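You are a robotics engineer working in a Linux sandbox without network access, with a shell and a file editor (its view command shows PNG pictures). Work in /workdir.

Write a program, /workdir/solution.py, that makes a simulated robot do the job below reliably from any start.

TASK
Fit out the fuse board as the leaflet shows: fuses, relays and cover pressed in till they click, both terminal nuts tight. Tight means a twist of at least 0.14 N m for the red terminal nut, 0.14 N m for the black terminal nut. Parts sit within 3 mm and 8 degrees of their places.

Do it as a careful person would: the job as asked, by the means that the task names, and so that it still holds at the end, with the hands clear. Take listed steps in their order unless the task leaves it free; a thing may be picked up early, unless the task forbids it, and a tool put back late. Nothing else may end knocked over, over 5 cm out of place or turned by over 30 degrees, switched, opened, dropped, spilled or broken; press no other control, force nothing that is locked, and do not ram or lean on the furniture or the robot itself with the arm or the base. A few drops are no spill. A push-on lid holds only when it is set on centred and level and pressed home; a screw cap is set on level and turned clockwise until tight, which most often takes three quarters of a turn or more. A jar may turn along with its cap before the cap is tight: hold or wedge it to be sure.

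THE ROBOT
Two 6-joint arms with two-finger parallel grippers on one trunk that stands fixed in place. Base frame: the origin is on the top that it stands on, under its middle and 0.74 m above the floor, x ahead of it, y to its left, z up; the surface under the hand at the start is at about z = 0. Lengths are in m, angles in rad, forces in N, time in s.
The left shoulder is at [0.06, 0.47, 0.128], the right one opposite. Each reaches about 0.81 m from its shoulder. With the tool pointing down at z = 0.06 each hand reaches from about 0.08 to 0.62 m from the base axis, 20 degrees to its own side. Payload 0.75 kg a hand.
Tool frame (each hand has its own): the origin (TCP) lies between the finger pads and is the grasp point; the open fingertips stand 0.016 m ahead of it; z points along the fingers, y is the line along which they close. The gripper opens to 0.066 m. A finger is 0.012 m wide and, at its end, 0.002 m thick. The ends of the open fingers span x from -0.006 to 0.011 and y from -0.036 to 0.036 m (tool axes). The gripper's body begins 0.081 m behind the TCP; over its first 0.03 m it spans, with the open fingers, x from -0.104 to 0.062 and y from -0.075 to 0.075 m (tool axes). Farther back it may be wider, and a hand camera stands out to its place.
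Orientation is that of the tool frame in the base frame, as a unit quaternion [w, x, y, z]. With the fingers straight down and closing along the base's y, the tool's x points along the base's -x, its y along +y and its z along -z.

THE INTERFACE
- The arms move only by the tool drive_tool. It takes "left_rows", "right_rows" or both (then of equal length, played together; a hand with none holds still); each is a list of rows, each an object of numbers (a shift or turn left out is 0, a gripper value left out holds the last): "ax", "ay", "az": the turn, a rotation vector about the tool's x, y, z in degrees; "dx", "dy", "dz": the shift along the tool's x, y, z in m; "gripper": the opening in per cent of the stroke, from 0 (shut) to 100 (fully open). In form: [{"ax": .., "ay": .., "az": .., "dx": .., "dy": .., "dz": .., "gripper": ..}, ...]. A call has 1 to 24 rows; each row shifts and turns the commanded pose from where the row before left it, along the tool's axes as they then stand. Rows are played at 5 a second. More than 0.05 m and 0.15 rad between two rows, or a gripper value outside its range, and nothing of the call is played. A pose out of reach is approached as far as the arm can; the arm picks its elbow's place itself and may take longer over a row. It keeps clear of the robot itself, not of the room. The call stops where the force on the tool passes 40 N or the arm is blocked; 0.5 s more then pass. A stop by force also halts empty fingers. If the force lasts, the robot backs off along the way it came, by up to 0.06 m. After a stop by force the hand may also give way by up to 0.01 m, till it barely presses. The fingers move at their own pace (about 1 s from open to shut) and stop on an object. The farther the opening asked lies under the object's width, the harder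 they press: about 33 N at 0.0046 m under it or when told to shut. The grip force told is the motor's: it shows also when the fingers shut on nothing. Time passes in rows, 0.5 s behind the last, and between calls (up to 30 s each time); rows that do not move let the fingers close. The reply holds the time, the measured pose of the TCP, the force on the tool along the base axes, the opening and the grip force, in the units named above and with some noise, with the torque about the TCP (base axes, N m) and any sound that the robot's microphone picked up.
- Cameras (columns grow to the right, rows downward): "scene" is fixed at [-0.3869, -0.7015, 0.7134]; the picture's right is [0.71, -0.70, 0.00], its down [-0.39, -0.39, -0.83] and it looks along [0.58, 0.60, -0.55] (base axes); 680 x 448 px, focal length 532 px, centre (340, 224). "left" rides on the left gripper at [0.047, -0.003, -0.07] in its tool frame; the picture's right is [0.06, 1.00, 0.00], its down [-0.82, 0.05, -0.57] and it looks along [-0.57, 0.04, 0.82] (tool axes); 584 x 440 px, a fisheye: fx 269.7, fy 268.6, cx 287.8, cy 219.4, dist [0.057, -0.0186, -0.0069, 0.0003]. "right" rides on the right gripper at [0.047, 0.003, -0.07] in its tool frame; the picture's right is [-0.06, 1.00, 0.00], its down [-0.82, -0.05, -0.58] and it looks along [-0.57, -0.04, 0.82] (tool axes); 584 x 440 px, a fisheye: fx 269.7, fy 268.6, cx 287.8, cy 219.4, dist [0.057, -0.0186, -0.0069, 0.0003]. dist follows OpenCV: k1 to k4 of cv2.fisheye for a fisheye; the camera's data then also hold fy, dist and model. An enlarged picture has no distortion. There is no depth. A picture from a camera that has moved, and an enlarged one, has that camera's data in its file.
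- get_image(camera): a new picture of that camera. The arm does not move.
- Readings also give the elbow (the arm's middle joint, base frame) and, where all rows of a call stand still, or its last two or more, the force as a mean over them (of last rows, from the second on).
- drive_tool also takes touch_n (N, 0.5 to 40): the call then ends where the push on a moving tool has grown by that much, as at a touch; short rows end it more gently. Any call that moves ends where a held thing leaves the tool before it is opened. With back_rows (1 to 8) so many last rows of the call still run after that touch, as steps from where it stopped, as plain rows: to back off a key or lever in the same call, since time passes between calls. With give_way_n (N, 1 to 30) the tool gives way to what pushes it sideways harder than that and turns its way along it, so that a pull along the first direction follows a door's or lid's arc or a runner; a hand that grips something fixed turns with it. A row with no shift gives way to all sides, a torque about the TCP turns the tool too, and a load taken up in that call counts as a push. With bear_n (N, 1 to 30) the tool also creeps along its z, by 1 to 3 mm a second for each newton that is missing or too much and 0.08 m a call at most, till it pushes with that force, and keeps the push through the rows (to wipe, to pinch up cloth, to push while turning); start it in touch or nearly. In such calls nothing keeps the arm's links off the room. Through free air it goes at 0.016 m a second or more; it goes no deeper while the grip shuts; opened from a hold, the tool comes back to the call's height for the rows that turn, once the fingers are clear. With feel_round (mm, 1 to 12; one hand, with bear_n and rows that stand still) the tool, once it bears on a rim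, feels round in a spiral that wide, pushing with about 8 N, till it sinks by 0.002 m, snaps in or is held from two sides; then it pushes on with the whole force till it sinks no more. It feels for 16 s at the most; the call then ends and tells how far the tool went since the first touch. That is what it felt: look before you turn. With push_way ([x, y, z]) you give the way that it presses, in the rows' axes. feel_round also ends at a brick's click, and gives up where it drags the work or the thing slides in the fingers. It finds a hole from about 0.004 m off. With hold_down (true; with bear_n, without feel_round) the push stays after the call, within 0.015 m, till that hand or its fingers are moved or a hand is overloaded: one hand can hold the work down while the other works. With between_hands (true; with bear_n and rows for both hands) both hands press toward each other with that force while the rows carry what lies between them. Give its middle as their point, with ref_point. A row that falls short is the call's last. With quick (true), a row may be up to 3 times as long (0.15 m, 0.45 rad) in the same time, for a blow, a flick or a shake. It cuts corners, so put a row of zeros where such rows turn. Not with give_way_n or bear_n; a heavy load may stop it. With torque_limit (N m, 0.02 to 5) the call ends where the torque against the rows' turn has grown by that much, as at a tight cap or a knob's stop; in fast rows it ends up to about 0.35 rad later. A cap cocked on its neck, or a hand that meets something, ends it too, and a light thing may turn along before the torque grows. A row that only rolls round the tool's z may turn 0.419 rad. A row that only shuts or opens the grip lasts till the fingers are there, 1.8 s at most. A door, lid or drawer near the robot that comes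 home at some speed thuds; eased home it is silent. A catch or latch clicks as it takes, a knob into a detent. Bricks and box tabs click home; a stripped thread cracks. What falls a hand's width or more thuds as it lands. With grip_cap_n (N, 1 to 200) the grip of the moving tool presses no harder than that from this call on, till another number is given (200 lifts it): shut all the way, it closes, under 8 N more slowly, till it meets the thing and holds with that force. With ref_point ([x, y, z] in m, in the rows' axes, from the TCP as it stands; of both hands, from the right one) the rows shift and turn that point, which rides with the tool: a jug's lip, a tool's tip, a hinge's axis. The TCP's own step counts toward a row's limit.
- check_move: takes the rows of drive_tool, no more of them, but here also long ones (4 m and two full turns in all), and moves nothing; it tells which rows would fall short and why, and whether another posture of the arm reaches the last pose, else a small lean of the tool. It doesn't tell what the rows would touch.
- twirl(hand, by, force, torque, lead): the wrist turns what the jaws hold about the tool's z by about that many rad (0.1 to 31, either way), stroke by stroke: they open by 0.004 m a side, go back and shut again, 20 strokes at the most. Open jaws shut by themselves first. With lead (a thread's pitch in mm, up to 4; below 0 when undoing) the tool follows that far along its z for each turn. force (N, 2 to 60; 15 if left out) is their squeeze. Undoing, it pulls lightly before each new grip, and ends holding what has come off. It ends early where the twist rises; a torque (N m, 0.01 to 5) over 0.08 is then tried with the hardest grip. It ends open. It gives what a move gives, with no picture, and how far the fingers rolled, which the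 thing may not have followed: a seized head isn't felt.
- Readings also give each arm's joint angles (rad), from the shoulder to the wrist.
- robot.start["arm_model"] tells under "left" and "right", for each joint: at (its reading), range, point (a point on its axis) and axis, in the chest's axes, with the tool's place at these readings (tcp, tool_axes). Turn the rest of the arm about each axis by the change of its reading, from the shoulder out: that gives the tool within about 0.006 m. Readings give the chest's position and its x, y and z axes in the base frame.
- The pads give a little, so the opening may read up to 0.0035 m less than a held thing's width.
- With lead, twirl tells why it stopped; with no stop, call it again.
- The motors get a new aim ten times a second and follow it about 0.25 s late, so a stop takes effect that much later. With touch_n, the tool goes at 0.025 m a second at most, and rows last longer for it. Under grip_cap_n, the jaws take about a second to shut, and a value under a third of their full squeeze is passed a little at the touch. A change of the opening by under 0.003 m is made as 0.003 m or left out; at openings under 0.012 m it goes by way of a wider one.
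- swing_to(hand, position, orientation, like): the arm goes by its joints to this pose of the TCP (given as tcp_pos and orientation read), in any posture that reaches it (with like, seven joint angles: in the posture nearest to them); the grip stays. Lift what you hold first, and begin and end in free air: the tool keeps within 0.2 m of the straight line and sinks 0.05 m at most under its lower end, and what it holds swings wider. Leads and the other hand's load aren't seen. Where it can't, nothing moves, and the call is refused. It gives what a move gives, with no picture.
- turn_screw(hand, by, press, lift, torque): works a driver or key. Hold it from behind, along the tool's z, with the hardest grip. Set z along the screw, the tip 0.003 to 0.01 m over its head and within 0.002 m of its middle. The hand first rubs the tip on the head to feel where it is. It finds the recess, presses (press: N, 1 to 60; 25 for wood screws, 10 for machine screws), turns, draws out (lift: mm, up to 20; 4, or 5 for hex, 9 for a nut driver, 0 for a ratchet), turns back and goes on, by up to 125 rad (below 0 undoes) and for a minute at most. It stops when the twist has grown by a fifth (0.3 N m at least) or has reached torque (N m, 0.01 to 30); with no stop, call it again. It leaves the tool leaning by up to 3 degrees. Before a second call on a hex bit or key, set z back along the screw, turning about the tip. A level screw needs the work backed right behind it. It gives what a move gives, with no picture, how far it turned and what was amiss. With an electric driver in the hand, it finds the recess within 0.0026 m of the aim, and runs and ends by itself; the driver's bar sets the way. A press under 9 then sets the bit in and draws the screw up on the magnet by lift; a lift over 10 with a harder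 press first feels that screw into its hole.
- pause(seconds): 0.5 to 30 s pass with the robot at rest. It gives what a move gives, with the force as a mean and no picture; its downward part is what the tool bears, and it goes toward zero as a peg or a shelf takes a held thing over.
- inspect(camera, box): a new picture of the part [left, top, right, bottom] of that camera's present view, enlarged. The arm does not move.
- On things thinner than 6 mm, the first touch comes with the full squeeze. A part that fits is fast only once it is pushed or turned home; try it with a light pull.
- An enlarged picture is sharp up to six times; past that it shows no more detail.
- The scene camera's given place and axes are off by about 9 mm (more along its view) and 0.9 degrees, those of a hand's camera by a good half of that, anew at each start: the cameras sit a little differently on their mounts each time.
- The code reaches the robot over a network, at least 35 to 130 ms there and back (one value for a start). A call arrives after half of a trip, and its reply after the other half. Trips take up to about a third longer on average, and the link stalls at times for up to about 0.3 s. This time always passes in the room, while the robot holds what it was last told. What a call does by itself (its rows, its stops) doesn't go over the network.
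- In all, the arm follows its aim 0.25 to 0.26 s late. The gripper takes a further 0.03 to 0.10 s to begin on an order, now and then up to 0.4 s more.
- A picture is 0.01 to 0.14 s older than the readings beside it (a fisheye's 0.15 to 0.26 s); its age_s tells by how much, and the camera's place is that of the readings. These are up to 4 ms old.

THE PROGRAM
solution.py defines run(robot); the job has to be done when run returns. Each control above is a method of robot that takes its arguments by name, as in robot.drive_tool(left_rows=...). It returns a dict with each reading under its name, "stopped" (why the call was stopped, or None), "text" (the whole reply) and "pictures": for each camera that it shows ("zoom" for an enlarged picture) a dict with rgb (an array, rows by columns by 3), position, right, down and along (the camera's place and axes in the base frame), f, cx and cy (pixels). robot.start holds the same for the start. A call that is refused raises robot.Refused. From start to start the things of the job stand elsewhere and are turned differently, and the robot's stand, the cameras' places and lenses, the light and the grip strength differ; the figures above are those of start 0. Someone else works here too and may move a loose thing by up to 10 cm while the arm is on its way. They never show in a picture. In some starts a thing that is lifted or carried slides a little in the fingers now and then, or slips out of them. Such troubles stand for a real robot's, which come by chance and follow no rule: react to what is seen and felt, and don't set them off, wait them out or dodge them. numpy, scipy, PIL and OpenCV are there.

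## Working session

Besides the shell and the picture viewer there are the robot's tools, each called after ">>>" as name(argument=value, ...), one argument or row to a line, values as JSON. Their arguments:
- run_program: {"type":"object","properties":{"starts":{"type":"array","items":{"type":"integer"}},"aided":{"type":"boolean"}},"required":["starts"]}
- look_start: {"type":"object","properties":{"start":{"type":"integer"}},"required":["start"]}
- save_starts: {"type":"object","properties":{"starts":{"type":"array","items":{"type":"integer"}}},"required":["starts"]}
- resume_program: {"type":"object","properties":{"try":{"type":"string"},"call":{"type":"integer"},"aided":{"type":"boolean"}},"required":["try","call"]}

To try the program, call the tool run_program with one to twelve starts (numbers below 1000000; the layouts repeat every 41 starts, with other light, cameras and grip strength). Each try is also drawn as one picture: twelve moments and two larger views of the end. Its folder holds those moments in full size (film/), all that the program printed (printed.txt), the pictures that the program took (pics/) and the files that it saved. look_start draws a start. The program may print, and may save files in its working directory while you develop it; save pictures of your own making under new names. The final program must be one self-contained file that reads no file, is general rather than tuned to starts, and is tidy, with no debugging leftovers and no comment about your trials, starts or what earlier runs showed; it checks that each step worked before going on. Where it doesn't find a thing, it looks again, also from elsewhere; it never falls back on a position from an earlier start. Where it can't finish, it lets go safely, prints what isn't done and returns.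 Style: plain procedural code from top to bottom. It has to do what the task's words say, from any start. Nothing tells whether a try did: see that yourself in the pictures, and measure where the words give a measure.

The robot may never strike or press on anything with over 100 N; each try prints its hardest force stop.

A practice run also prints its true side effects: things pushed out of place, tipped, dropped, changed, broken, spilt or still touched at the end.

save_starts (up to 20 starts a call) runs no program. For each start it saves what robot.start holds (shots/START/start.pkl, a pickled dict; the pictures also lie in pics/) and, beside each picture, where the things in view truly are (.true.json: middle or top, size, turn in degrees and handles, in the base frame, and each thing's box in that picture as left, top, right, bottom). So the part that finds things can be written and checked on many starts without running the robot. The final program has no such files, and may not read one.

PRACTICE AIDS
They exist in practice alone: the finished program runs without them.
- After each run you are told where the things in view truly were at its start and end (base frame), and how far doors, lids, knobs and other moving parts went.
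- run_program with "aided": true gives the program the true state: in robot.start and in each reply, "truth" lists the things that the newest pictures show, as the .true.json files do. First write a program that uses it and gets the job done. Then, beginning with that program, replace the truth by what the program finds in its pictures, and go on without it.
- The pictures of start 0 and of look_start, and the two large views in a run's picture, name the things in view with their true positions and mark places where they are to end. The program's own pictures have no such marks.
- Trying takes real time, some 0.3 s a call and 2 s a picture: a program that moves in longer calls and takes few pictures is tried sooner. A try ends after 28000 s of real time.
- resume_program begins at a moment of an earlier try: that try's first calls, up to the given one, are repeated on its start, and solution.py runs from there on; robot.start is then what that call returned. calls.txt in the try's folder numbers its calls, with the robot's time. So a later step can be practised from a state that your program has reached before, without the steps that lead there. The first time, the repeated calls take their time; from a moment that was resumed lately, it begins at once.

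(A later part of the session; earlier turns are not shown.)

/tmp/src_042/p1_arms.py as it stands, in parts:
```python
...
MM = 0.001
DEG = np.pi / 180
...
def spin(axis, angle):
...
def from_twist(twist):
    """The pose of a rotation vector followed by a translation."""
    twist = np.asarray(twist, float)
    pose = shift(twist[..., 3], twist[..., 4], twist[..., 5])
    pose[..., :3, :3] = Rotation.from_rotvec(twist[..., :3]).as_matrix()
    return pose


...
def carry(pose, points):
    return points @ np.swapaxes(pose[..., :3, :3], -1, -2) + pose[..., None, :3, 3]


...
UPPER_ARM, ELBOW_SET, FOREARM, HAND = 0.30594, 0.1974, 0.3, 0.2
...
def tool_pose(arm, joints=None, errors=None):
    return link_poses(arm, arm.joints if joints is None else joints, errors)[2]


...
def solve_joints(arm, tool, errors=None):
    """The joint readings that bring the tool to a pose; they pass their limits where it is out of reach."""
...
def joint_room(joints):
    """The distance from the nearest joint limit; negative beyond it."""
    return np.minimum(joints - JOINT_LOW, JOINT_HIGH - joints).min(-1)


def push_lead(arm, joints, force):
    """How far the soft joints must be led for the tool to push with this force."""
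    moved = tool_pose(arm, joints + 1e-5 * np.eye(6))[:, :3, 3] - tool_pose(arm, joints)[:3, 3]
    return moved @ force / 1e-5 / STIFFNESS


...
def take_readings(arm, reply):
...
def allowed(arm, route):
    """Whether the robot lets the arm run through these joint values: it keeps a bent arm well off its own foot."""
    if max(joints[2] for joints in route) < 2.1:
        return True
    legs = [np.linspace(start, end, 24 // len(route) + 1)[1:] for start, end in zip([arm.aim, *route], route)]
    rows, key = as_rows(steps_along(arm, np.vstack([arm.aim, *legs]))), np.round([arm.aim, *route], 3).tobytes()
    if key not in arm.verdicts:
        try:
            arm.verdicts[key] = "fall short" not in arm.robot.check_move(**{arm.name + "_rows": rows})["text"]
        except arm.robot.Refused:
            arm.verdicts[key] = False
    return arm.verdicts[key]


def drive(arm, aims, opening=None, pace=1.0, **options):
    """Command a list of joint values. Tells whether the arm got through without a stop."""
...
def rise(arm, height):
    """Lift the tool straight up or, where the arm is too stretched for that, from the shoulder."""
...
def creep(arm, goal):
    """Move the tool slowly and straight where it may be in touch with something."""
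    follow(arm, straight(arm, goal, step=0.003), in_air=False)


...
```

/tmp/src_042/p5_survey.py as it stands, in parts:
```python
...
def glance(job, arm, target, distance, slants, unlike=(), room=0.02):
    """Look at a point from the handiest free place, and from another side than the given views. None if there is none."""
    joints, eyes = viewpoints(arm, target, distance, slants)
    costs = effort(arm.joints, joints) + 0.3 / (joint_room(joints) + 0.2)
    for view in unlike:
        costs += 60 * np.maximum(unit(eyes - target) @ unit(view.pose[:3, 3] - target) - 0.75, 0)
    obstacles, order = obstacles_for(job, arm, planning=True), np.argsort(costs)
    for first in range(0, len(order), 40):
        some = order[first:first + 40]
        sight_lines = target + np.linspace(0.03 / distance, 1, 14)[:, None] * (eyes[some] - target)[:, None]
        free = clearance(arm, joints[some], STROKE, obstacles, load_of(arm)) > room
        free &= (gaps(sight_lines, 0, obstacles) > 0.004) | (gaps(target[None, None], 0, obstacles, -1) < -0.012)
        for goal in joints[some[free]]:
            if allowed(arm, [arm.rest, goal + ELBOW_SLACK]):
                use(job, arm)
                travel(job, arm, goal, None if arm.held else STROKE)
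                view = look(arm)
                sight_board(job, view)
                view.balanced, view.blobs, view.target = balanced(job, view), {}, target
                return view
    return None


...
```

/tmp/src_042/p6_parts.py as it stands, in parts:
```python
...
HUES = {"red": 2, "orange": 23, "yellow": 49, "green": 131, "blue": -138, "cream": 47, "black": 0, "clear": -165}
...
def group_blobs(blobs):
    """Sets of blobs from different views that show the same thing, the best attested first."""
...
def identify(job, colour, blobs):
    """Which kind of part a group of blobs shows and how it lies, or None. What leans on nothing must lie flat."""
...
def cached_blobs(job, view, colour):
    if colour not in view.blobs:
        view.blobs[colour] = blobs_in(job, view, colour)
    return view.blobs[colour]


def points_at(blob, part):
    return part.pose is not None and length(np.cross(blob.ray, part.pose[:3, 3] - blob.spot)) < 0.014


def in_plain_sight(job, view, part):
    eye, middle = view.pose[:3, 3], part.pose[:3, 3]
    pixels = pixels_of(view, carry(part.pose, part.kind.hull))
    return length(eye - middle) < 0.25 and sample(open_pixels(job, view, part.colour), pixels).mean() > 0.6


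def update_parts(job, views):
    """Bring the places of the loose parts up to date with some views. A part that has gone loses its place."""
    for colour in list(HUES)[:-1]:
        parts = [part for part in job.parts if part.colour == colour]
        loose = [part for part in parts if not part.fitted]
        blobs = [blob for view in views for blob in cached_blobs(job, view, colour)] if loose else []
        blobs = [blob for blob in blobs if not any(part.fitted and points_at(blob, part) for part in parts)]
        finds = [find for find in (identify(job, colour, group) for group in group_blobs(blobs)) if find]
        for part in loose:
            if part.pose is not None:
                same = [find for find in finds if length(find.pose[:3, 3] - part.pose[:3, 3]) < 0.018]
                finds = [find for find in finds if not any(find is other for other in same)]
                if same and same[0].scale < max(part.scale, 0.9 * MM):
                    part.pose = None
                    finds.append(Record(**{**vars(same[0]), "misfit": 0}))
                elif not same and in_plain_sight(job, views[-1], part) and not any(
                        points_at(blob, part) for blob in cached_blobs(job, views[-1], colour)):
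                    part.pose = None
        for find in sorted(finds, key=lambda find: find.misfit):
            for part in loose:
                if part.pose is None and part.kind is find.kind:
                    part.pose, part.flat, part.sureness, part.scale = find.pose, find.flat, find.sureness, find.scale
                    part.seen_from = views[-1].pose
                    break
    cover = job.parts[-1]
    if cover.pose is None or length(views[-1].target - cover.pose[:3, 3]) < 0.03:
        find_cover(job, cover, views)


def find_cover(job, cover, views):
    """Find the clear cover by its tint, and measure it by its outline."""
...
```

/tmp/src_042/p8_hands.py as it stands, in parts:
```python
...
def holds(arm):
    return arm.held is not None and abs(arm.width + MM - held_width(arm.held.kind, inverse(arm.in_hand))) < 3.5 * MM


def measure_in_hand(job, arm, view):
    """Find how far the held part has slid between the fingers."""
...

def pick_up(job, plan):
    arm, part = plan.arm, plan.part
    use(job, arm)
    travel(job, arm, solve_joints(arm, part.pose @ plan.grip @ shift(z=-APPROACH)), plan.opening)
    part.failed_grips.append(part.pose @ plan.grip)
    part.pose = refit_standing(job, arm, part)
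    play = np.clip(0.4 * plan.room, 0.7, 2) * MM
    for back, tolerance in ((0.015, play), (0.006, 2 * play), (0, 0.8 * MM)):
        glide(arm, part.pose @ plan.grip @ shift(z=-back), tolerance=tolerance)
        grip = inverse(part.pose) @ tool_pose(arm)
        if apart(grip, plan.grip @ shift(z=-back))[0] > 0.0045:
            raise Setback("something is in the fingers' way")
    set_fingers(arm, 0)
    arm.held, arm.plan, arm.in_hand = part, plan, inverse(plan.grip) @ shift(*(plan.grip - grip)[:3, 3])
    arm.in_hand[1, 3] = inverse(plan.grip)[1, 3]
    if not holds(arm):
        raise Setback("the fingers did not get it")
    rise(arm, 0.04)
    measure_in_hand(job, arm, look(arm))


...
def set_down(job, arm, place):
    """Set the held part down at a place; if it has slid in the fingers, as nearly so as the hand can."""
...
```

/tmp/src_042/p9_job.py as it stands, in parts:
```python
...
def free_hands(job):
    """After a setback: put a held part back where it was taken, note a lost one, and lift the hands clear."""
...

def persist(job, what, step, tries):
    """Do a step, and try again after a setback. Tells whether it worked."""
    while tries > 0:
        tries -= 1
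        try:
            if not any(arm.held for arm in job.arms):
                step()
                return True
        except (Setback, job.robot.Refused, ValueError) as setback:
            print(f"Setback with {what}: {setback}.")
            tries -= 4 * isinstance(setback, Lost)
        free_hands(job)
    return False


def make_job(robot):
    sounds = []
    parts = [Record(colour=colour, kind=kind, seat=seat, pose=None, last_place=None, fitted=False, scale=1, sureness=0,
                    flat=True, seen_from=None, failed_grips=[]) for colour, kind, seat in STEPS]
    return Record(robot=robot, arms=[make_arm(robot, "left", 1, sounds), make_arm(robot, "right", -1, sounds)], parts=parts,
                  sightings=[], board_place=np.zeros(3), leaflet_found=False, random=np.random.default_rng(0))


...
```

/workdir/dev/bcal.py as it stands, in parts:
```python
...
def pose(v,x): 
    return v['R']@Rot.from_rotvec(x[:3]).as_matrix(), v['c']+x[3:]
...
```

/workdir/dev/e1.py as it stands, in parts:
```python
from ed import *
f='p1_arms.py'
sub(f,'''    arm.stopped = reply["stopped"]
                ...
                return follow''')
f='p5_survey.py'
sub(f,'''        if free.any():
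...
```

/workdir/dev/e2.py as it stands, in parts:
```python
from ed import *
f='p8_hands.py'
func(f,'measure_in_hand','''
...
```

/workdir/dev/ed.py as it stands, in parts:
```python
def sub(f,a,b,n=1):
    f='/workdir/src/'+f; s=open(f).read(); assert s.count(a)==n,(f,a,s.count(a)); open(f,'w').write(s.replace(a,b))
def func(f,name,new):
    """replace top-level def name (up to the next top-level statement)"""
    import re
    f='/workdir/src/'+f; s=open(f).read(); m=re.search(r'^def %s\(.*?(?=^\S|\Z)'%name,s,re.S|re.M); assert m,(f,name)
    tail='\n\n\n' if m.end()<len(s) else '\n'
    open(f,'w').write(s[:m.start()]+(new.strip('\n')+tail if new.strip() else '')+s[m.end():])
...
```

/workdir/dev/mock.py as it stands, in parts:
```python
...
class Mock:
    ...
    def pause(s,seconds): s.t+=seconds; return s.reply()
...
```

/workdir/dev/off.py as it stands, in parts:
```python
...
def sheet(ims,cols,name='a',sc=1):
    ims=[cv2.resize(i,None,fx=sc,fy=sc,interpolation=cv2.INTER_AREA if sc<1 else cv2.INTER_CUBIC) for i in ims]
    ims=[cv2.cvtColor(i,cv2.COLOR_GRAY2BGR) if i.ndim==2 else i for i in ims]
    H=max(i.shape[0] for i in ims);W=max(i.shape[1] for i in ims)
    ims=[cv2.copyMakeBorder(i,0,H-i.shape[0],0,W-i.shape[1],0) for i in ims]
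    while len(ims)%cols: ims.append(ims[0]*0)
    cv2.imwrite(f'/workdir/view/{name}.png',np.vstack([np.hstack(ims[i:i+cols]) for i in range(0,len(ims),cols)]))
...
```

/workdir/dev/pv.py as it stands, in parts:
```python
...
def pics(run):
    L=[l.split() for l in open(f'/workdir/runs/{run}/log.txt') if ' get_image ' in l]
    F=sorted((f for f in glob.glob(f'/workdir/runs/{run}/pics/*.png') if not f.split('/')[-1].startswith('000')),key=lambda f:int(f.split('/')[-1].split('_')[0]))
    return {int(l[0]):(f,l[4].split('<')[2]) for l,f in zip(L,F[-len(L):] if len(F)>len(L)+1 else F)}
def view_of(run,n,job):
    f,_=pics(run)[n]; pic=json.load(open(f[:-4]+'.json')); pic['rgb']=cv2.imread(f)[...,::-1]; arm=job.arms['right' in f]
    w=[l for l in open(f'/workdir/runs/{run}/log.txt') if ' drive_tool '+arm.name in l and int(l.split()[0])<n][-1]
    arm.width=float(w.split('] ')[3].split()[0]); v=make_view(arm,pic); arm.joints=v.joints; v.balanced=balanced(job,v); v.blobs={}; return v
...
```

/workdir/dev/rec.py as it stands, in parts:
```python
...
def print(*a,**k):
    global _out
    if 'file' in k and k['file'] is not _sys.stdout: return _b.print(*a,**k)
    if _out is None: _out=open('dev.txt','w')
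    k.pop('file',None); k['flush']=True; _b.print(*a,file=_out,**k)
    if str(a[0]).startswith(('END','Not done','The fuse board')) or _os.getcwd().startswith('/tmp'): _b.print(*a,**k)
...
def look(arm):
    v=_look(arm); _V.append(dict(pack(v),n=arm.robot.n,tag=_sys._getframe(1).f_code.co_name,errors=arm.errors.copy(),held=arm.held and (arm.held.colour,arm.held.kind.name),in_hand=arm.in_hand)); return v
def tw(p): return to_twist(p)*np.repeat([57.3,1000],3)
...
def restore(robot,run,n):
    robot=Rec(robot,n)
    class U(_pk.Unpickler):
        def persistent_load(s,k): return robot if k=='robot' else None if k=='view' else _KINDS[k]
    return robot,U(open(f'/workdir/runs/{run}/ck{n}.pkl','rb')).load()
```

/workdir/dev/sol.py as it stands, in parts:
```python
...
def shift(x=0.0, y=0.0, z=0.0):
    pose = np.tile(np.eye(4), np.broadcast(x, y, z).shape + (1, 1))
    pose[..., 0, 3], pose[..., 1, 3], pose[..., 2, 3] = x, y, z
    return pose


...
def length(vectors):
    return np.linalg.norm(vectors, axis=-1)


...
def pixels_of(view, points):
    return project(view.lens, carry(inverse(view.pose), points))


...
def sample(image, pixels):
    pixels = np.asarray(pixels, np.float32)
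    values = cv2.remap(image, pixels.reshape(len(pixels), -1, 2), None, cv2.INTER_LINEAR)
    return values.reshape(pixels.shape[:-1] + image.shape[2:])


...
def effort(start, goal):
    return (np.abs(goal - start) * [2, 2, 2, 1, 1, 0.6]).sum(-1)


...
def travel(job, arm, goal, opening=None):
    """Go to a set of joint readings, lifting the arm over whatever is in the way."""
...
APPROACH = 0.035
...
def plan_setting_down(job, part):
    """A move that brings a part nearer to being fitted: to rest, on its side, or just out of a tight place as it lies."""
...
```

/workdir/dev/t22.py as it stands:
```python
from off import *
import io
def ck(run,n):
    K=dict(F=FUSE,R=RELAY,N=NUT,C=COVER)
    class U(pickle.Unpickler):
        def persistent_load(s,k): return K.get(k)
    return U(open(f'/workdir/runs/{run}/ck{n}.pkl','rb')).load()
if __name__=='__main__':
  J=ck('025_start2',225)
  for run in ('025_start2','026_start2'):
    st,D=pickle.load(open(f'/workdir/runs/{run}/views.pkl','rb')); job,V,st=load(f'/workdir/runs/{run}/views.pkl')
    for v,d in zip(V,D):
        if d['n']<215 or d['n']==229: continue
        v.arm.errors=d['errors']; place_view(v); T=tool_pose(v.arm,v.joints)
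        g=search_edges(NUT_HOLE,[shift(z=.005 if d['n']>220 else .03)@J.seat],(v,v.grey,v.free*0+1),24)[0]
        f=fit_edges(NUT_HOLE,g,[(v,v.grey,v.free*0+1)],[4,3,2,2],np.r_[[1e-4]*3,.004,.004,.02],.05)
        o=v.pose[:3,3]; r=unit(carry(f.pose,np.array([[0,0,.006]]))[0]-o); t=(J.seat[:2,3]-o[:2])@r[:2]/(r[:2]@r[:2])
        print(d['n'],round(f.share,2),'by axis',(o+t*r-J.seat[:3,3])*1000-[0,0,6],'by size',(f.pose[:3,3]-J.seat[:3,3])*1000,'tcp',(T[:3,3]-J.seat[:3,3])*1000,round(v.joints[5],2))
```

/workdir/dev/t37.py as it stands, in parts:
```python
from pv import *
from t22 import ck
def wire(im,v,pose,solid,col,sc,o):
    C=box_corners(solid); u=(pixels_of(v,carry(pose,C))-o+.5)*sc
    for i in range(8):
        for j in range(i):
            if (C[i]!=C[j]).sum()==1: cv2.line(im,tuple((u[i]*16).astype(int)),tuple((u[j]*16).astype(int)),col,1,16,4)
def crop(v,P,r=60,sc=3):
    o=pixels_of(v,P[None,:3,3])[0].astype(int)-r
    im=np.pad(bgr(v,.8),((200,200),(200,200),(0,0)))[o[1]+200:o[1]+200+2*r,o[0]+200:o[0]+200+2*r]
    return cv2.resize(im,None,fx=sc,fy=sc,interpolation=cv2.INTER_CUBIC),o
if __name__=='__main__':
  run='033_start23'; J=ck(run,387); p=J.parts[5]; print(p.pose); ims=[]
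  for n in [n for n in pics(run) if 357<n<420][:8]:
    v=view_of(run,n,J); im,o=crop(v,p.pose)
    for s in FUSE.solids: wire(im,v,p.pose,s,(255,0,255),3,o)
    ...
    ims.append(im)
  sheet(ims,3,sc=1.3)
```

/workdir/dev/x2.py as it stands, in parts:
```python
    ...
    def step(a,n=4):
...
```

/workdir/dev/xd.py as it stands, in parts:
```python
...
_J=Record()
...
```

>>> resume_program(
  try="042_start87",
  call=222,
)

```text
start 87: the program ran to its end; ended at 517 s after 20 calls; force stops 1, the hardest at 40 N; side effects: fb fuse4 is still touched; picture: runs/049_start87/film.png
truly, at the start (base frame, m): blue fuse middle [0.199, -0.017, 0.005], turned -10.0 degrees; red fuse middle [0.165, 0.304, 0.005], turned -118.0 degrees; orange fuse middle [0.437, 0.095, 0.005], turned 63.0 degrees; green fuse middle [0.035, 0.169, 0.005], turned 22.0 degrees; yellow fuse middle [0.248, 0.166, 0.026], turned 135.0 degrees; green fuse middle [0.108, 0.211, 0.005], turned -21.0 degrees; yellow fuse middle [0.128, 0.095, 0.005], turned 116.0 degrees; orange fuse middle [0.394, 0.35, 0.005], turned 102.0 degrees; black relay middle [0.316, 0.358, 0.018], turned 25.0 degrees; cream relay middle [0.203, 0.362, 0.018], turned 37.0 degrees; red terminal nut middle [0.108, -0.132, 0.008], turned 87.0 degrees; black terminal nut middle [0.272, -0.466, 0.008], turned 67.0 degrees; fuse cover middle [0.416, -0.342, 0.033], turned 97.0 degrees; leaflet middle [0.616, -0.103, 0.133], turned -90.0 degrees
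truly, at the end (base frame, m): blue fuse middle [0.334, 0.056, 0.043], turned -90.0 degrees; red fuse middle [0.334, 0.023, 0.043], turned -91.0 degrees; orange fuse middle [0.334, -0.01, 0.043], turned -90.0 degrees; green fuse middle [0.334, -0.043, 0.043], turned 90.0 degrees; yellow fuse middle [0.247, 0.166, 0.033], turned 135.0 degrees; green fuse middle [0.108, 0.211, 0.005], turned -21.0 degrees; yellow fuse middle [0.117, 0.034, 0.005], turned -64.0 degrees; orange fuse middle [0.394, 0.35, 0.005], turned 102.0 degrees; black relay middle [0.316, 0.358, 0.018], turned 25.0 degrees; cream relay middle [0.203, 0.362, 0.018], turned 37.0 degrees; red terminal nut middle [0.108, -0.132, 0.008], turned 87.0 degrees; black terminal nut middle [0.272, -0.466, 0.008], turned 67.0 degrees; fuse cover middle [0.416, -0.342, 0.033], turned 97.0 degrees
15 [-0.06  0.15  0.   -0.01  0.13  0.  ] None 0.1, -0.3, -12.5] [-0.06, 0.19, -0.05] 0.0078 []
    [-0.2   0.08 -0.16  0.04  0.58  1.48] -8.7
    [-0.25  0.23 -0.16 -0.19  0.52  2.38] -9.2
22 [-0.25  0.23 -0.16 -0.12  0.59  2.48] None [-3.7, 4.2, -19.3] [-0.07, -0.01, -0.12] 0.0078 []
    [-0.23 -0.03 -0.13 -0.07  0.63  3.86] -12.4
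    [-0.08  0.04 -0.14 -0.31  0.87  4.99] -10.2
28 [-0.08  0.04 -0.14 -0.31  1.01  5.09] None [-3.7, 4.0, -12.8] [0.14, 0.17, -0.07] 0.0078 []
    [-0.18  0.08 -0.14 -0.01  1.16  6.07] -10.6
    [-0.23  0.22 -0.15 -0.23  1.38  7.08] -10.1
rest [-0.24  0.23 -0.4  -0.09  1.24  7.28] None [1.0, -0.3, -2.2] [-0.17, -0.07, -0.03] 0.0078 []
10 [-0.08 10.63 -0.58  1.59  0.88  7.08] None [17.4, -23.7, -14.8] [0.33, 0.49, -0.11] 0.0085 []
20 [-0.13 15.01 -0.52  0.97  0.9   8.09] stopped in row 3 (left hand): the force on the too [1.8, -0.6, -5.5] [0.06, 0.18, -0.1] 0.0099 ['stopped i
```

```bash
cd /workdir/dev; grep -A14 "PART 12" ../runs/042_start121/dev.txt | cut -c1-170 | head -16;  sed -n 962,980p ../runs/042_start121/log.txt | cut -c1-250; cat > t75.py <<'E'
from t37 import *
run='042_start121'; J=ck(run,974); P=shift(.36,-.077,.06); ims=[]
for n in pics(run):
    if n<960: continue
    v=view_of(run,n,J); px=pixels_of(v,P[None,:3,3])
    if sample(v.free,px)[0]<.9 or length(v.pose[:3,3]-P[:3,3])>.42: continue
    im,o=crop(v,P,130,2); cv2.putText(im,f'{n}',(3,16),0,.55,(0,255,255),2); ims.append(im)
sheet(ims[:9],3)
E
python3 t75.py
```

```text
PART 12 clear cover 956@1492
  exam 960@1498 (array([ 480.36, -422.17,   55.55]), 'zaxis', array([-0.01, -0.  ,  1.  ]), 'sure', 1.0, 'flat', True)
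  pick 960@1498 right cost 2.3 [  0.   180.01   0.     4.5    0.    12.3 ] 0.026
    inhand 971@1511 0.88 [-0.15  0.1   0.14  2.13 -0.33  0.11]
    refit [ 0.3  -0.03 -0.16  0.47  0.86 -0.24] w 0.0134
Setback with the clear cover: the right arm was stopped: stopped in row 18 (right hand): the held thing left the tool; the commanded pose is now the measured one.
  RECOVER 972@1516
CK 974 
PART 12 clear cover 974@1519
  search 1056@1738 158 missing ['clearcover']
Setback with the clear cover: it is not to be seen.
  RECOVER 1056@1738
CK 1056 
PART 12 clear cover 1056@1738
  search 1139@1946 184 missing ['clearcover']
Setback with the clear cover: it is not to be seen.
962 1501.4 get_image right look<look<refit_standing<pick_up<g<fetch {'camera': 'right'}     
963 1502.9 drive_tool right g<glide<pick_up<g {'right_rows': 4} [0.4789, -0.4157, 0.0828] [2.9, 0.2, 0.2] [-0.11, 0.15, 0.02] 0.0259 []
964 1504.1 drive_tool right g<glide<pick_up<g {'right_rows': 3} [0.4775, -0.4149, 0.073] [-2.6, -1.1, -0.6] [-0.06, 0.05, 0.0] 0.0259 []
965 1505.2 drive_tool right g<glide<pick_up<g {'right_rows': 3} [0.4791, -0.4146, 0.0679] [-1.0, 1.0, 0.4] [-0.08, 0.07, 0.01] 0.0259 []
966 1506.4 drive_tool right g<glide<pick_up<g {'right_rows': 3} [0.4784, -0.4145, 0.0666] [2.6, 0.6, -1.9] [-0.03, -0.21, 0.02] 0.0259 []
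967 1507.6 drive_tool right g<glide<pick_up<g {'right_rows': 3} [0.4768, -0.415, 0.0666] [1.2, 0.0, -1.9] [-0.08, 0.14, 0.02] 0.0259 []
968 1508.7 drive_tool right g<glide<pick_up<g {'right_rows': 3} [0.4772, -0.4151, 0.0674] [-3.8, -0.8, -1.6] [-0.08, -0.15, 0.05] 0.0259 []
969 1509.7 drive_tool right set_fingers<pick_up<g<fetch<fit_part<g {'right_rows': 1, 'grip_cap_n': 200} [0.4774, -0.415, 0.0677] [-3.5, -0.7, 0.4] [-0.04, -0.18, -0.02] 0.0134 []
970 1511.4 drive_tool right g<glide<rise<pick_up {'right_rows': 6} [0.4766, -0.415, 0.1055] [-3.7, -0.9, -4.1] [-0.04, -0.13, 0.02] 0.0134 []
971 1511.4 get_image right look<look<pick_up<g<fetch<fit_part {'camera': 'right'}     
972 1516.2 drive_tool right g<travel<put_in<fit_part {'right_rows': 18} [0.3595, -0.0698, 0.1153] [-0.8, -0.4, -0.8] [0.11, -0.14, 0.0] 0.0 ['stopped in row 18 (right hand): the held thing left the tool; the commanded pose is now the measured one']
973 1517.3 drive_tool right set_fingers<free_hands<g<persist<run<run {'right_rows': 1, 'grip_cap_n': 200} [0.36, -0.0697, 0.1152] [3.6, 4.7, 1.1] [-0.18, 0.07, 0.0] 0.0259 []
974 1518.9 drive_tool right g<glide<rise<free_hands {'right_rows': 5} [0.3591, -0.0703, 0.1417] [-3.3, -5.0, -2.9] [0.15, -0.17, -0.01] 0.0259 []
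975 1520.8 drive_tool right g<travel<glance<look_at {'right_rows': 6} [0.3922, -0.1311, 0.2346] [1.6, 2.8, 1.5] [0.07, 0.03, 0.04] 0.0659 []
976 1520.8 get_image right look<look<glance<look_at<search<g {'camera': 'right'}     
977 1525.2 drive_tool right g<travel<use<glance {'right_rows': 13} [0.266, -0.4489, 0.3924] [-0.7, -1.3, 0.5] [0.05, 0.05, 0.07] 0.0659 []
978 1528.7 drive_tool left g<travel<glance<look_at {'left_rows': 14} [0.2809, 0.0786, 0.2056] [0.3, 0.5, 0.8] [0.15, 0.03, -0.04] 0.0659 []
979 1528.7 get_image left look<look<glance<look_at<search<g {'camera': 'left'}     
980 1533.2 drive_tool left g<travel<use<glance {'left_rows': 14} [0.267, 0.4458, 0.3903] [-1.1, 1.2, 1.2] [-0.04, -0.15, -0.06] 0.0659 []
```

View /workdir/view/a.png

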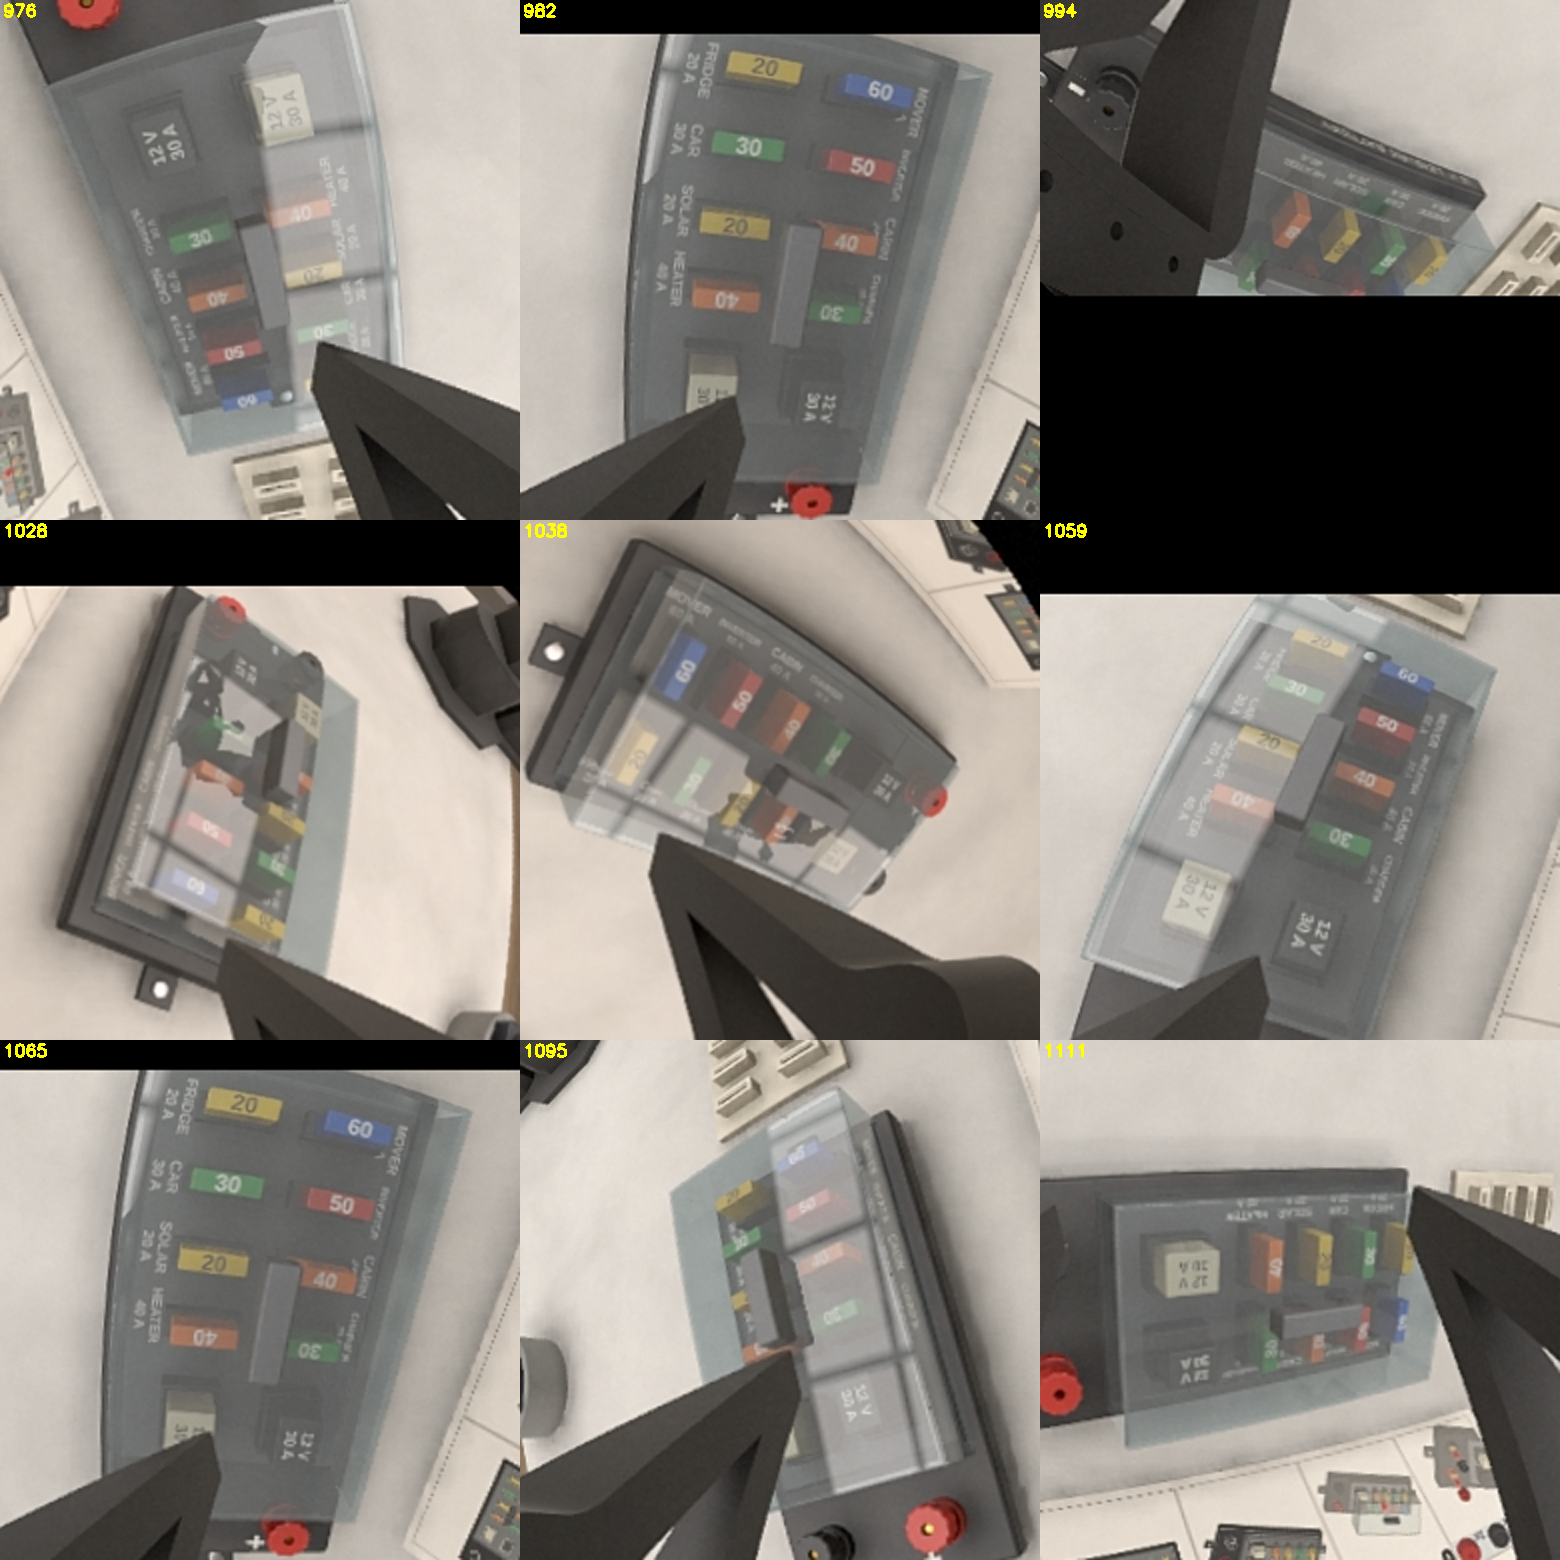

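```bash
cd /workdir/runs; cat 04[012]_*/log.txt 039_*/log.txt | grep check_move | sed 's/.*} *//' | sed -E 's/[0-9]+(\.[0-9]+)?/N/g' | cut -c1-110 | sort | uniq -c | sort -rn | head -20; cat 04[012]_*/log.txt 03[89]_*/log.txt | grep drive_tool | grep "out of reach" | sed 's/.*out of reach//' | sed -E 's/[0-9]+(\.[0-9]+)?/N/g' | cut -c1-140 | sort | uniq -c | sort -rn | head
```

```text
   7317 every row is in reach
    125 right hand would fall short: row N, N, N, N, N, N, N, N, N, N, N, N, N (row N: the arm would meet the robot's 
     98 left hand would fall short: row N, N, N, N, N, N, N, N, N, N, N, N, N, N, N, N, N, N, N, N, N, N, N, N (row N:
     81 right hand would fall short: row N, N, N, N, N (row N: the arm would meet the robot's body; short by N m and N
     75 right hand would fall short: row N, N, N, N (row N: the arm would meet the robot's body; short by N m and N ra
     62 left hand would fall short: row N, N, N, N, N, N, N, N, N, N, N (row N: the arm would meet the robot's body; s
     36 right hand would fall short: row N, N, N, N, N, N (row N: the arm would meet the robot's body; short by N m an
     35 right hand would fall short: row N, N, N, N, N, N, N, N, N, N, N (row N: the arm would meet the robot's body; 
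     33 right hand would fall short: row N, N, N, N, N, N, N, N, N, N, N, N (row N: the arm would meet the robot's bod
     31 right hand would fall short: row N (row N: the arm would meet the robot's body; short by N m and N rad; no cle
     29 right hand would fall short: row N, N, N (row N: the arm would meet the robot's body; short by N m and N rad; 
     27 right hand would fall short: row N, N, N, N, N, N, N, N (row N: the arm would meet the robot's body; short by 
     25 left hand would fall short: row N, N, N, N, N, N, N, N, N, N, N, N, N (row N: the arm would meet the robot's b
     24 right hand would fall short: row N, N, N, N, N, N, N, N, N, N (row N: the arm would meet the robot's body; sho
     24 right hand would fall short: row N, N, N, N, N, N, N, N, N (row N: the arm would meet the robot's body; short 
     24 left hand would fall short: row N, N, N, N, N, N, N, N, N, N, N, N, N, N (row N: the arm would meet the robot'
     23 right hand would fall short: row N, N (row N: the arm would meet the robot's body; short by N m and N rad; no 
     21 left hand would fall short: row N, N, N, N, N, N, N, N, N, N, N, N, N, N, N (row N: the arm would meet the rob
     19 right hand would fall short: row N, N, N, N, N, N, N (row N: the arm would meet the robot's body; short by N m
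     17 left hand would fall short: row N, N, N, N, N, N, N, N, N (row N: the arm would meet the robot's body; short b
     11 , approached as far as the arm can: row N (row N: the arm would meet the robot's body; short by N m and N rad)"]
```

```bash
cd /workdir/dev; python3 - <<'E'
from ed import *
sub('p1_arms.py','''    """Whether the robot lets the arm run through these joint values: it keeps a bent arm well off its own foot."""
    if max(joints[2] for joints in route) < 2.1:
        return True
''','''    """Whether the robot lets the arm run through these joint values: it keeps the hand well off the arm's foot and the trunk."""
    hands = carry(tool_pose(arm, np.array(route)), np.array([[0, 0, 0], [0, 0, -HAND]]))
    if max(joints[2] for joints in route) < 2.1 and hands[..., 0].min() > 0.1:
        return True
''')
sub('p5_survey.py','''    costs = effort(arm.joints, joints) + 0.3 / (joint_room(joints) + 0.2)
''','''    costs = effort(arm.joints, joints) + 0.3 / (joint_room(joints) + 0.2) + job.random.normal(0, 0.6 * job.setbacks, len(joints))
''')
sub('p8_hands.py','''    travel(job, arm, solve_joints(arm, part.pose @ plan.grip @ shift(z=-APPROACH)), plan.opening)
    part.failed_grips.append(part.pose @ plan.grip)
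''','''    part.failed_grips.append(part.pose @ plan.grip)
    travel(job, arm, solve_joints(arm, part.pose @ plan.grip @ shift(z=-APPROACH)), plan.opening)
''')
sub('p8_hands.py','''    rise(arm, 0.04)
    measure_in_hand(job, arm, look(arm))
''','''    if not part.flat:
        draw_out(arm)
    rise(arm, 0.04)
    measure_in_hand(job, arm, look(arm))
''')
sub('p8_hands.py','''def pick_up(job, plan):''','''def draw_out(arm):
    """Begin to lift a part that touches something. If it sticks, keep up a moderate pull until it has come free."""
    start = tool_pose(arm)
    creep(arm, shift(z=0.007) @ start)
    sticks = (tool_pose(arm) - start)[2, 3] < 0.0025
    for _ in range(60 * sticks):
        drive(arm, [arm.joints + push_lead(arm, arm.joints, np.array([0, 0, 19.0]))])
        take_readings(arm, arm.robot.pause(seconds=4))
        if (tool_pose(arm) - start)[2, 3] > 0.022 or not holds(arm):
            return


def pick_up(job, plan):''')
func('p6_parts.py','update_parts','''def note_find(part, find, view):
    part.pose, part.flat, part.sureness, part.scale, part.seen_from = find.pose, find.flat, find.sureness, find.scale, view.pose


def lies_at(part, point, distance):
    return part.pose is not None and length(part.pose[:3, 3] - point) < distance


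def update_parts(job, views):
    """Bring the places of the loose parts up to date with some views.

    A part loses its place if it has gone from there, or if what lies there proves to be of another kind.
    """
    last, cover = views[-1], job.parts[-1]
    for colour in list(HUES)[:-1]:
        parts = [part for part in job.parts if part.colour == colour]
        loose = [part for part in parts if not part.fitted]
        blobs = [blob for view in views for blob in cached_blobs(job, view, colour)] if loose else []
        blobs = [blob for blob in blobs if not any(part.fitted and points_at(blob, part) for part in parts)]
        finds = [find for find in (identify(job, colour, group) for group in group_blobs(blobs)) if find]
        for part in [part for part in loose if part.pose is not None]:
            here = [find for find in finds if lies_at(part, find.pose[:3, 3], 0.018)]
            alike = [find for find in here if find.kind is part.kind]
            if alike:
                if alike[0].scale < max(part.scale, 0.9 * MM):
                    note_find(part, alike[0], last)
            elif here:
                if lies_at(part, last.target, 0.02) or any(other.pose is None and other.kind is here[0].kind for other in loose):
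                    part.pose = None
            elif in_plain_sight(job, last, part) and not any(points_at(blob, part) for blob in cached_blobs(job, last, colour)):
                part.pose = None
        for find in sorted(finds, key=lambda find: find.misfit):
            missing = [part for part in loose if part.pose is None and part.kind is find.kind]
            if missing and not any(lies_at(part, find.pose[:3, 3], 0.018) for part in loose):
                note_find(missing[0], find, last)
    if cover.pose is None or lies_at(cover, last.target, 0.03):
        find_cover(job, cover, views)
''')
func('p9_job.py','persist','''def persist(job, what, step, tries):
    """Do a step, and try again after a setback, from other places. Tells whether it worked."""
    job.setbacks = 0
    while tries > 0:
        tries -= 1
        try:
            if not any(arm.held for arm in job.arms):
                step()
                return True
        except (Setback, job.robot.Refused, ValueError) as setback:
            print(f"Setback with {what}: {setback}.")
            job.setbacks += 1
            tries -= 4 * isinstance(setback, Lost)
        free_hands(job)
    return False
''')
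sub('p9_job.py','leaflet_found=False, random','leaflet_found=False, setbacks=0, random')
E
cat > xe.py <<'E'
def run(robot):
    robot,job=restore(robot,'042_start87',214); _J.job=job; job.setbacks=0
    for a in job.arms: take_readings(a,robot.start); a.aim=a.joints
    part=job.parts[4]; part.pose=from_twist([-.03,-.1,0,.25001,.16328,.03073])@spin(Z,135*DEG); part.flat=False
    plan=plan_setting_down(job,part); _b.print(tw(plan.grip))
    try:
        pick_up(job,plan); set_down(job,plan.arm,plan.goal)
    finally: _b.print(''.join(l[:170]+'\n' for l in open('log.txt') if 'pause' in l or 'set_fingers' in l or 'draw_out' in l and 'creep' in l))
E
python3 build.py rec.py xd.py xe.py
```

```text
2044 lines
```

>>> resume_program(
  try="042_start87",
  call=222,
)

```text
start 87: the program ran to its end; ended at 589 s after 58 calls; force stops 0; side effects: none; picture: runs/050_start87/film.png
truly, at the start (base frame, m): blue fuse middle [0.199, -0.017, 0.005], turned -10.0 degrees; red fuse middle [0.165, 0.304, 0.005], turned -118.0 degrees; orange fuse middle [0.437, 0.095, 0.005], turned 63.0 degrees; green fuse middle [0.035, 0.169, 0.005], turned 22.0 degrees; yellow fuse middle [0.248, 0.166, 0.026], turned 135.0 degrees; green fuse middle [0.108, 0.211, 0.005], turned -21.0 degrees; yellow fuse middle [0.128, 0.095, 0.005], turned 116.0 degrees; orange fuse middle [0.394, 0.35, 0.005], turned 102.0 degrees; black relay middle [0.316, 0.358, 0.018], turned 25.0 degrees; cream relay middle [0.203, 0.362, 0.018], turned 37.0 degrees; red terminal nut middle [0.108, -0.132, 0.008], turned 87.0 degrees; black terminal nut middle [0.272, -0.466, 0.008], turned 67.0 degrees; fuse cover middle [0.416, -0.342, 0.033], turned 97.0 degrees; leaflet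 middle [0.616, -0.103, 0.133], turned -90.0 degrees
truly, at the end (base frame, m): blue fuse middle [0.334, 0.056, 0.043], turned -90.0 degrees; red fuse middle [0.334, 0.023, 0.043], turned -91.0 degrees; orange fuse middle [0.334, -0.01, 0.043], turned -90.0 degrees; green fuse middle [0.334, -0.043, 0.043], turned 90.0 degrees; yellow fuse middle [0.13, 0.14, 0.005], turned -42.0 degrees; green fuse middle [0.108, 0.211, 0.005], turned -21.0 degrees; yellow fuse middle [0.117, 0.034, 0.005], turned -64.0 degrees; orange fuse middle [0.394, 0.35, 0.005], turned 102.0 degrees; black relay middle [0.316, 0.358, 0.018], turned 25.0 degrees; cream relay middle [0.203, 0.362, 0.018], turned 37.0 degrees; red terminal nut middle [0.108, -0.132, 0.008], turned 87.0 degrees; black terminal nut middle [0.272, -0.466, 0.008], turned 67.0 degrees; fuse cover middle [0.416, -0.342, 0.033], turned 97.0 degrees
0.8, -0.3, -1.3] [-0.07, -0.1, 0.04] 0.0082 [
234 497.9 drive_tool left g<creep<g<draw_out {'left_rows': 5} [0.2485, 0.1724, 0.0521] [5.4, -7.7, -13.3] [-0.19, 0.08, -0.08] 0.0082 []

236 503.3 pause left draw_out<pick_up<g<run<_run_code {'seconds': 4} [0.2488, 0.1726, 0.0528] [0.2, 1.5, -12.3] [0.04, 0.08, 0.01] 0.0082 []

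238 508.6 pause left draw_out<pick_up<g<run<_run_code {'seconds': 4} [0.2485, 0.1723, 0.0538] [-0.4, 1.2, -15.9] [0.07, 0.05, -0.02] 0.0082 []

240 514.0 pause left draw_out<pick_up<g<run<_run_code {'seconds': 4} [0.2487, 0.1724, 0.0546] [-2.0, 1.7, -18.0] [0.01, 0.08, -0.01] 0.0082 []

242 519.4 pause left draw_out<pick_up<g<run<_run_code {'seconds': 4} [0.2487, 0.1723, 0.0554] [-0.7, 1.3, -18.0] [0.01, 0.09, 0.0] 0.0082 []

244 524.8 pause left draw_out<pick_up<g<run<_run_code {'seconds': 4} [0.2489, 0.1723, 0.0563] [-0.9, 2.3, -16.0] [0.03, 0.14, -0.02] 0.0082 []

246 530.2 pause left draw_out<pick_up<g<run<_run_code {'seconds': 4} [0.2488, 0.1722, 0.0569] [-1.0, 2.4, -16.4] [0.03, 0.11, 0.0] 0.0082 []

248 535.6 pause left draw_out<pick_up<g<run<_run_code {'seconds': 4} [0.2487, 0.1723, 0.0576] [-1.8, 1.7, -14.7] [0.03, 0.12, 0.02] 0.0082 []

250 541.0 pause left draw_out<pick_up<g<run<_run_code {'seconds': 4} [0.2487, 0.1722, 0.0586] [-1.4, 2.2, -16.5] [0.0, 0.09, 0.02] 0.0082 []

252 546.3 pause left draw_out<pick_up<g<run<_run_code {'seconds': 4} [0.2488, 0.1723, 0.0593] [-0.9, 2.4, -16.9] [0.02, 0.11, 0.0] 0.0082 []

254 551.7 pause left draw_out<pick_up<g<run<_run_code {'seconds': 4} [0.2487, 0.1723, 0.0601] [-0.6, 3.1, -16.3] [-0.05, 0.11, 0.01] 0.0082 []

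256 557.1 pause left draw_out<pick_up<g<run<_run_code {'seconds': 4} [0.2485, 0.1723, 0.0611] [-1.7, 4.0, -15.5] [0.0, 0.12, -0.02] 0.0082 []

258 562.5 pause left draw_out<pick_up<g<run<_run_code {'seconds': 4} [0.2486, 0.1723, 0.0617] [0.3, 1.6, -15.9] [-0.01, 0.08, 0.05] 0.0082 []

260 567.9 pause left draw_out<pick_up<g<run<_run_code {'seconds': 4} [0.2485, 0.1723, 0.0624] [-1.6, 3.4, -15.4] [-0.01, 0.12, 0.03] 0.0082 []

262 573.3 pause left draw_out<pick_up<g<run<_run_code {'seconds': 4} [0.2519, 0.1669, 0.0729] [-0.8, 0.0, -3.4] [0.14, 0.1, -0.1] 0.0082 []

264 578.8 pause left draw_out<pick_up<g<run<_run_code {'seconds': 4} [0.2562, 0.1591, 0.0865] [-0.4, 0.3, -1.9] [0.05, -0.02, -0.01] 0.0078 []

271 587.3 drive_tool left set_fingers<let_go<set_down<run<_run_code {'left_rows': 1, 'grip_cap_n': 200} [0.1535, 0.1341, 0.0458] [0.5, -0.8, -1.5] [0.12, 0.04, -0.04] 0.0
```

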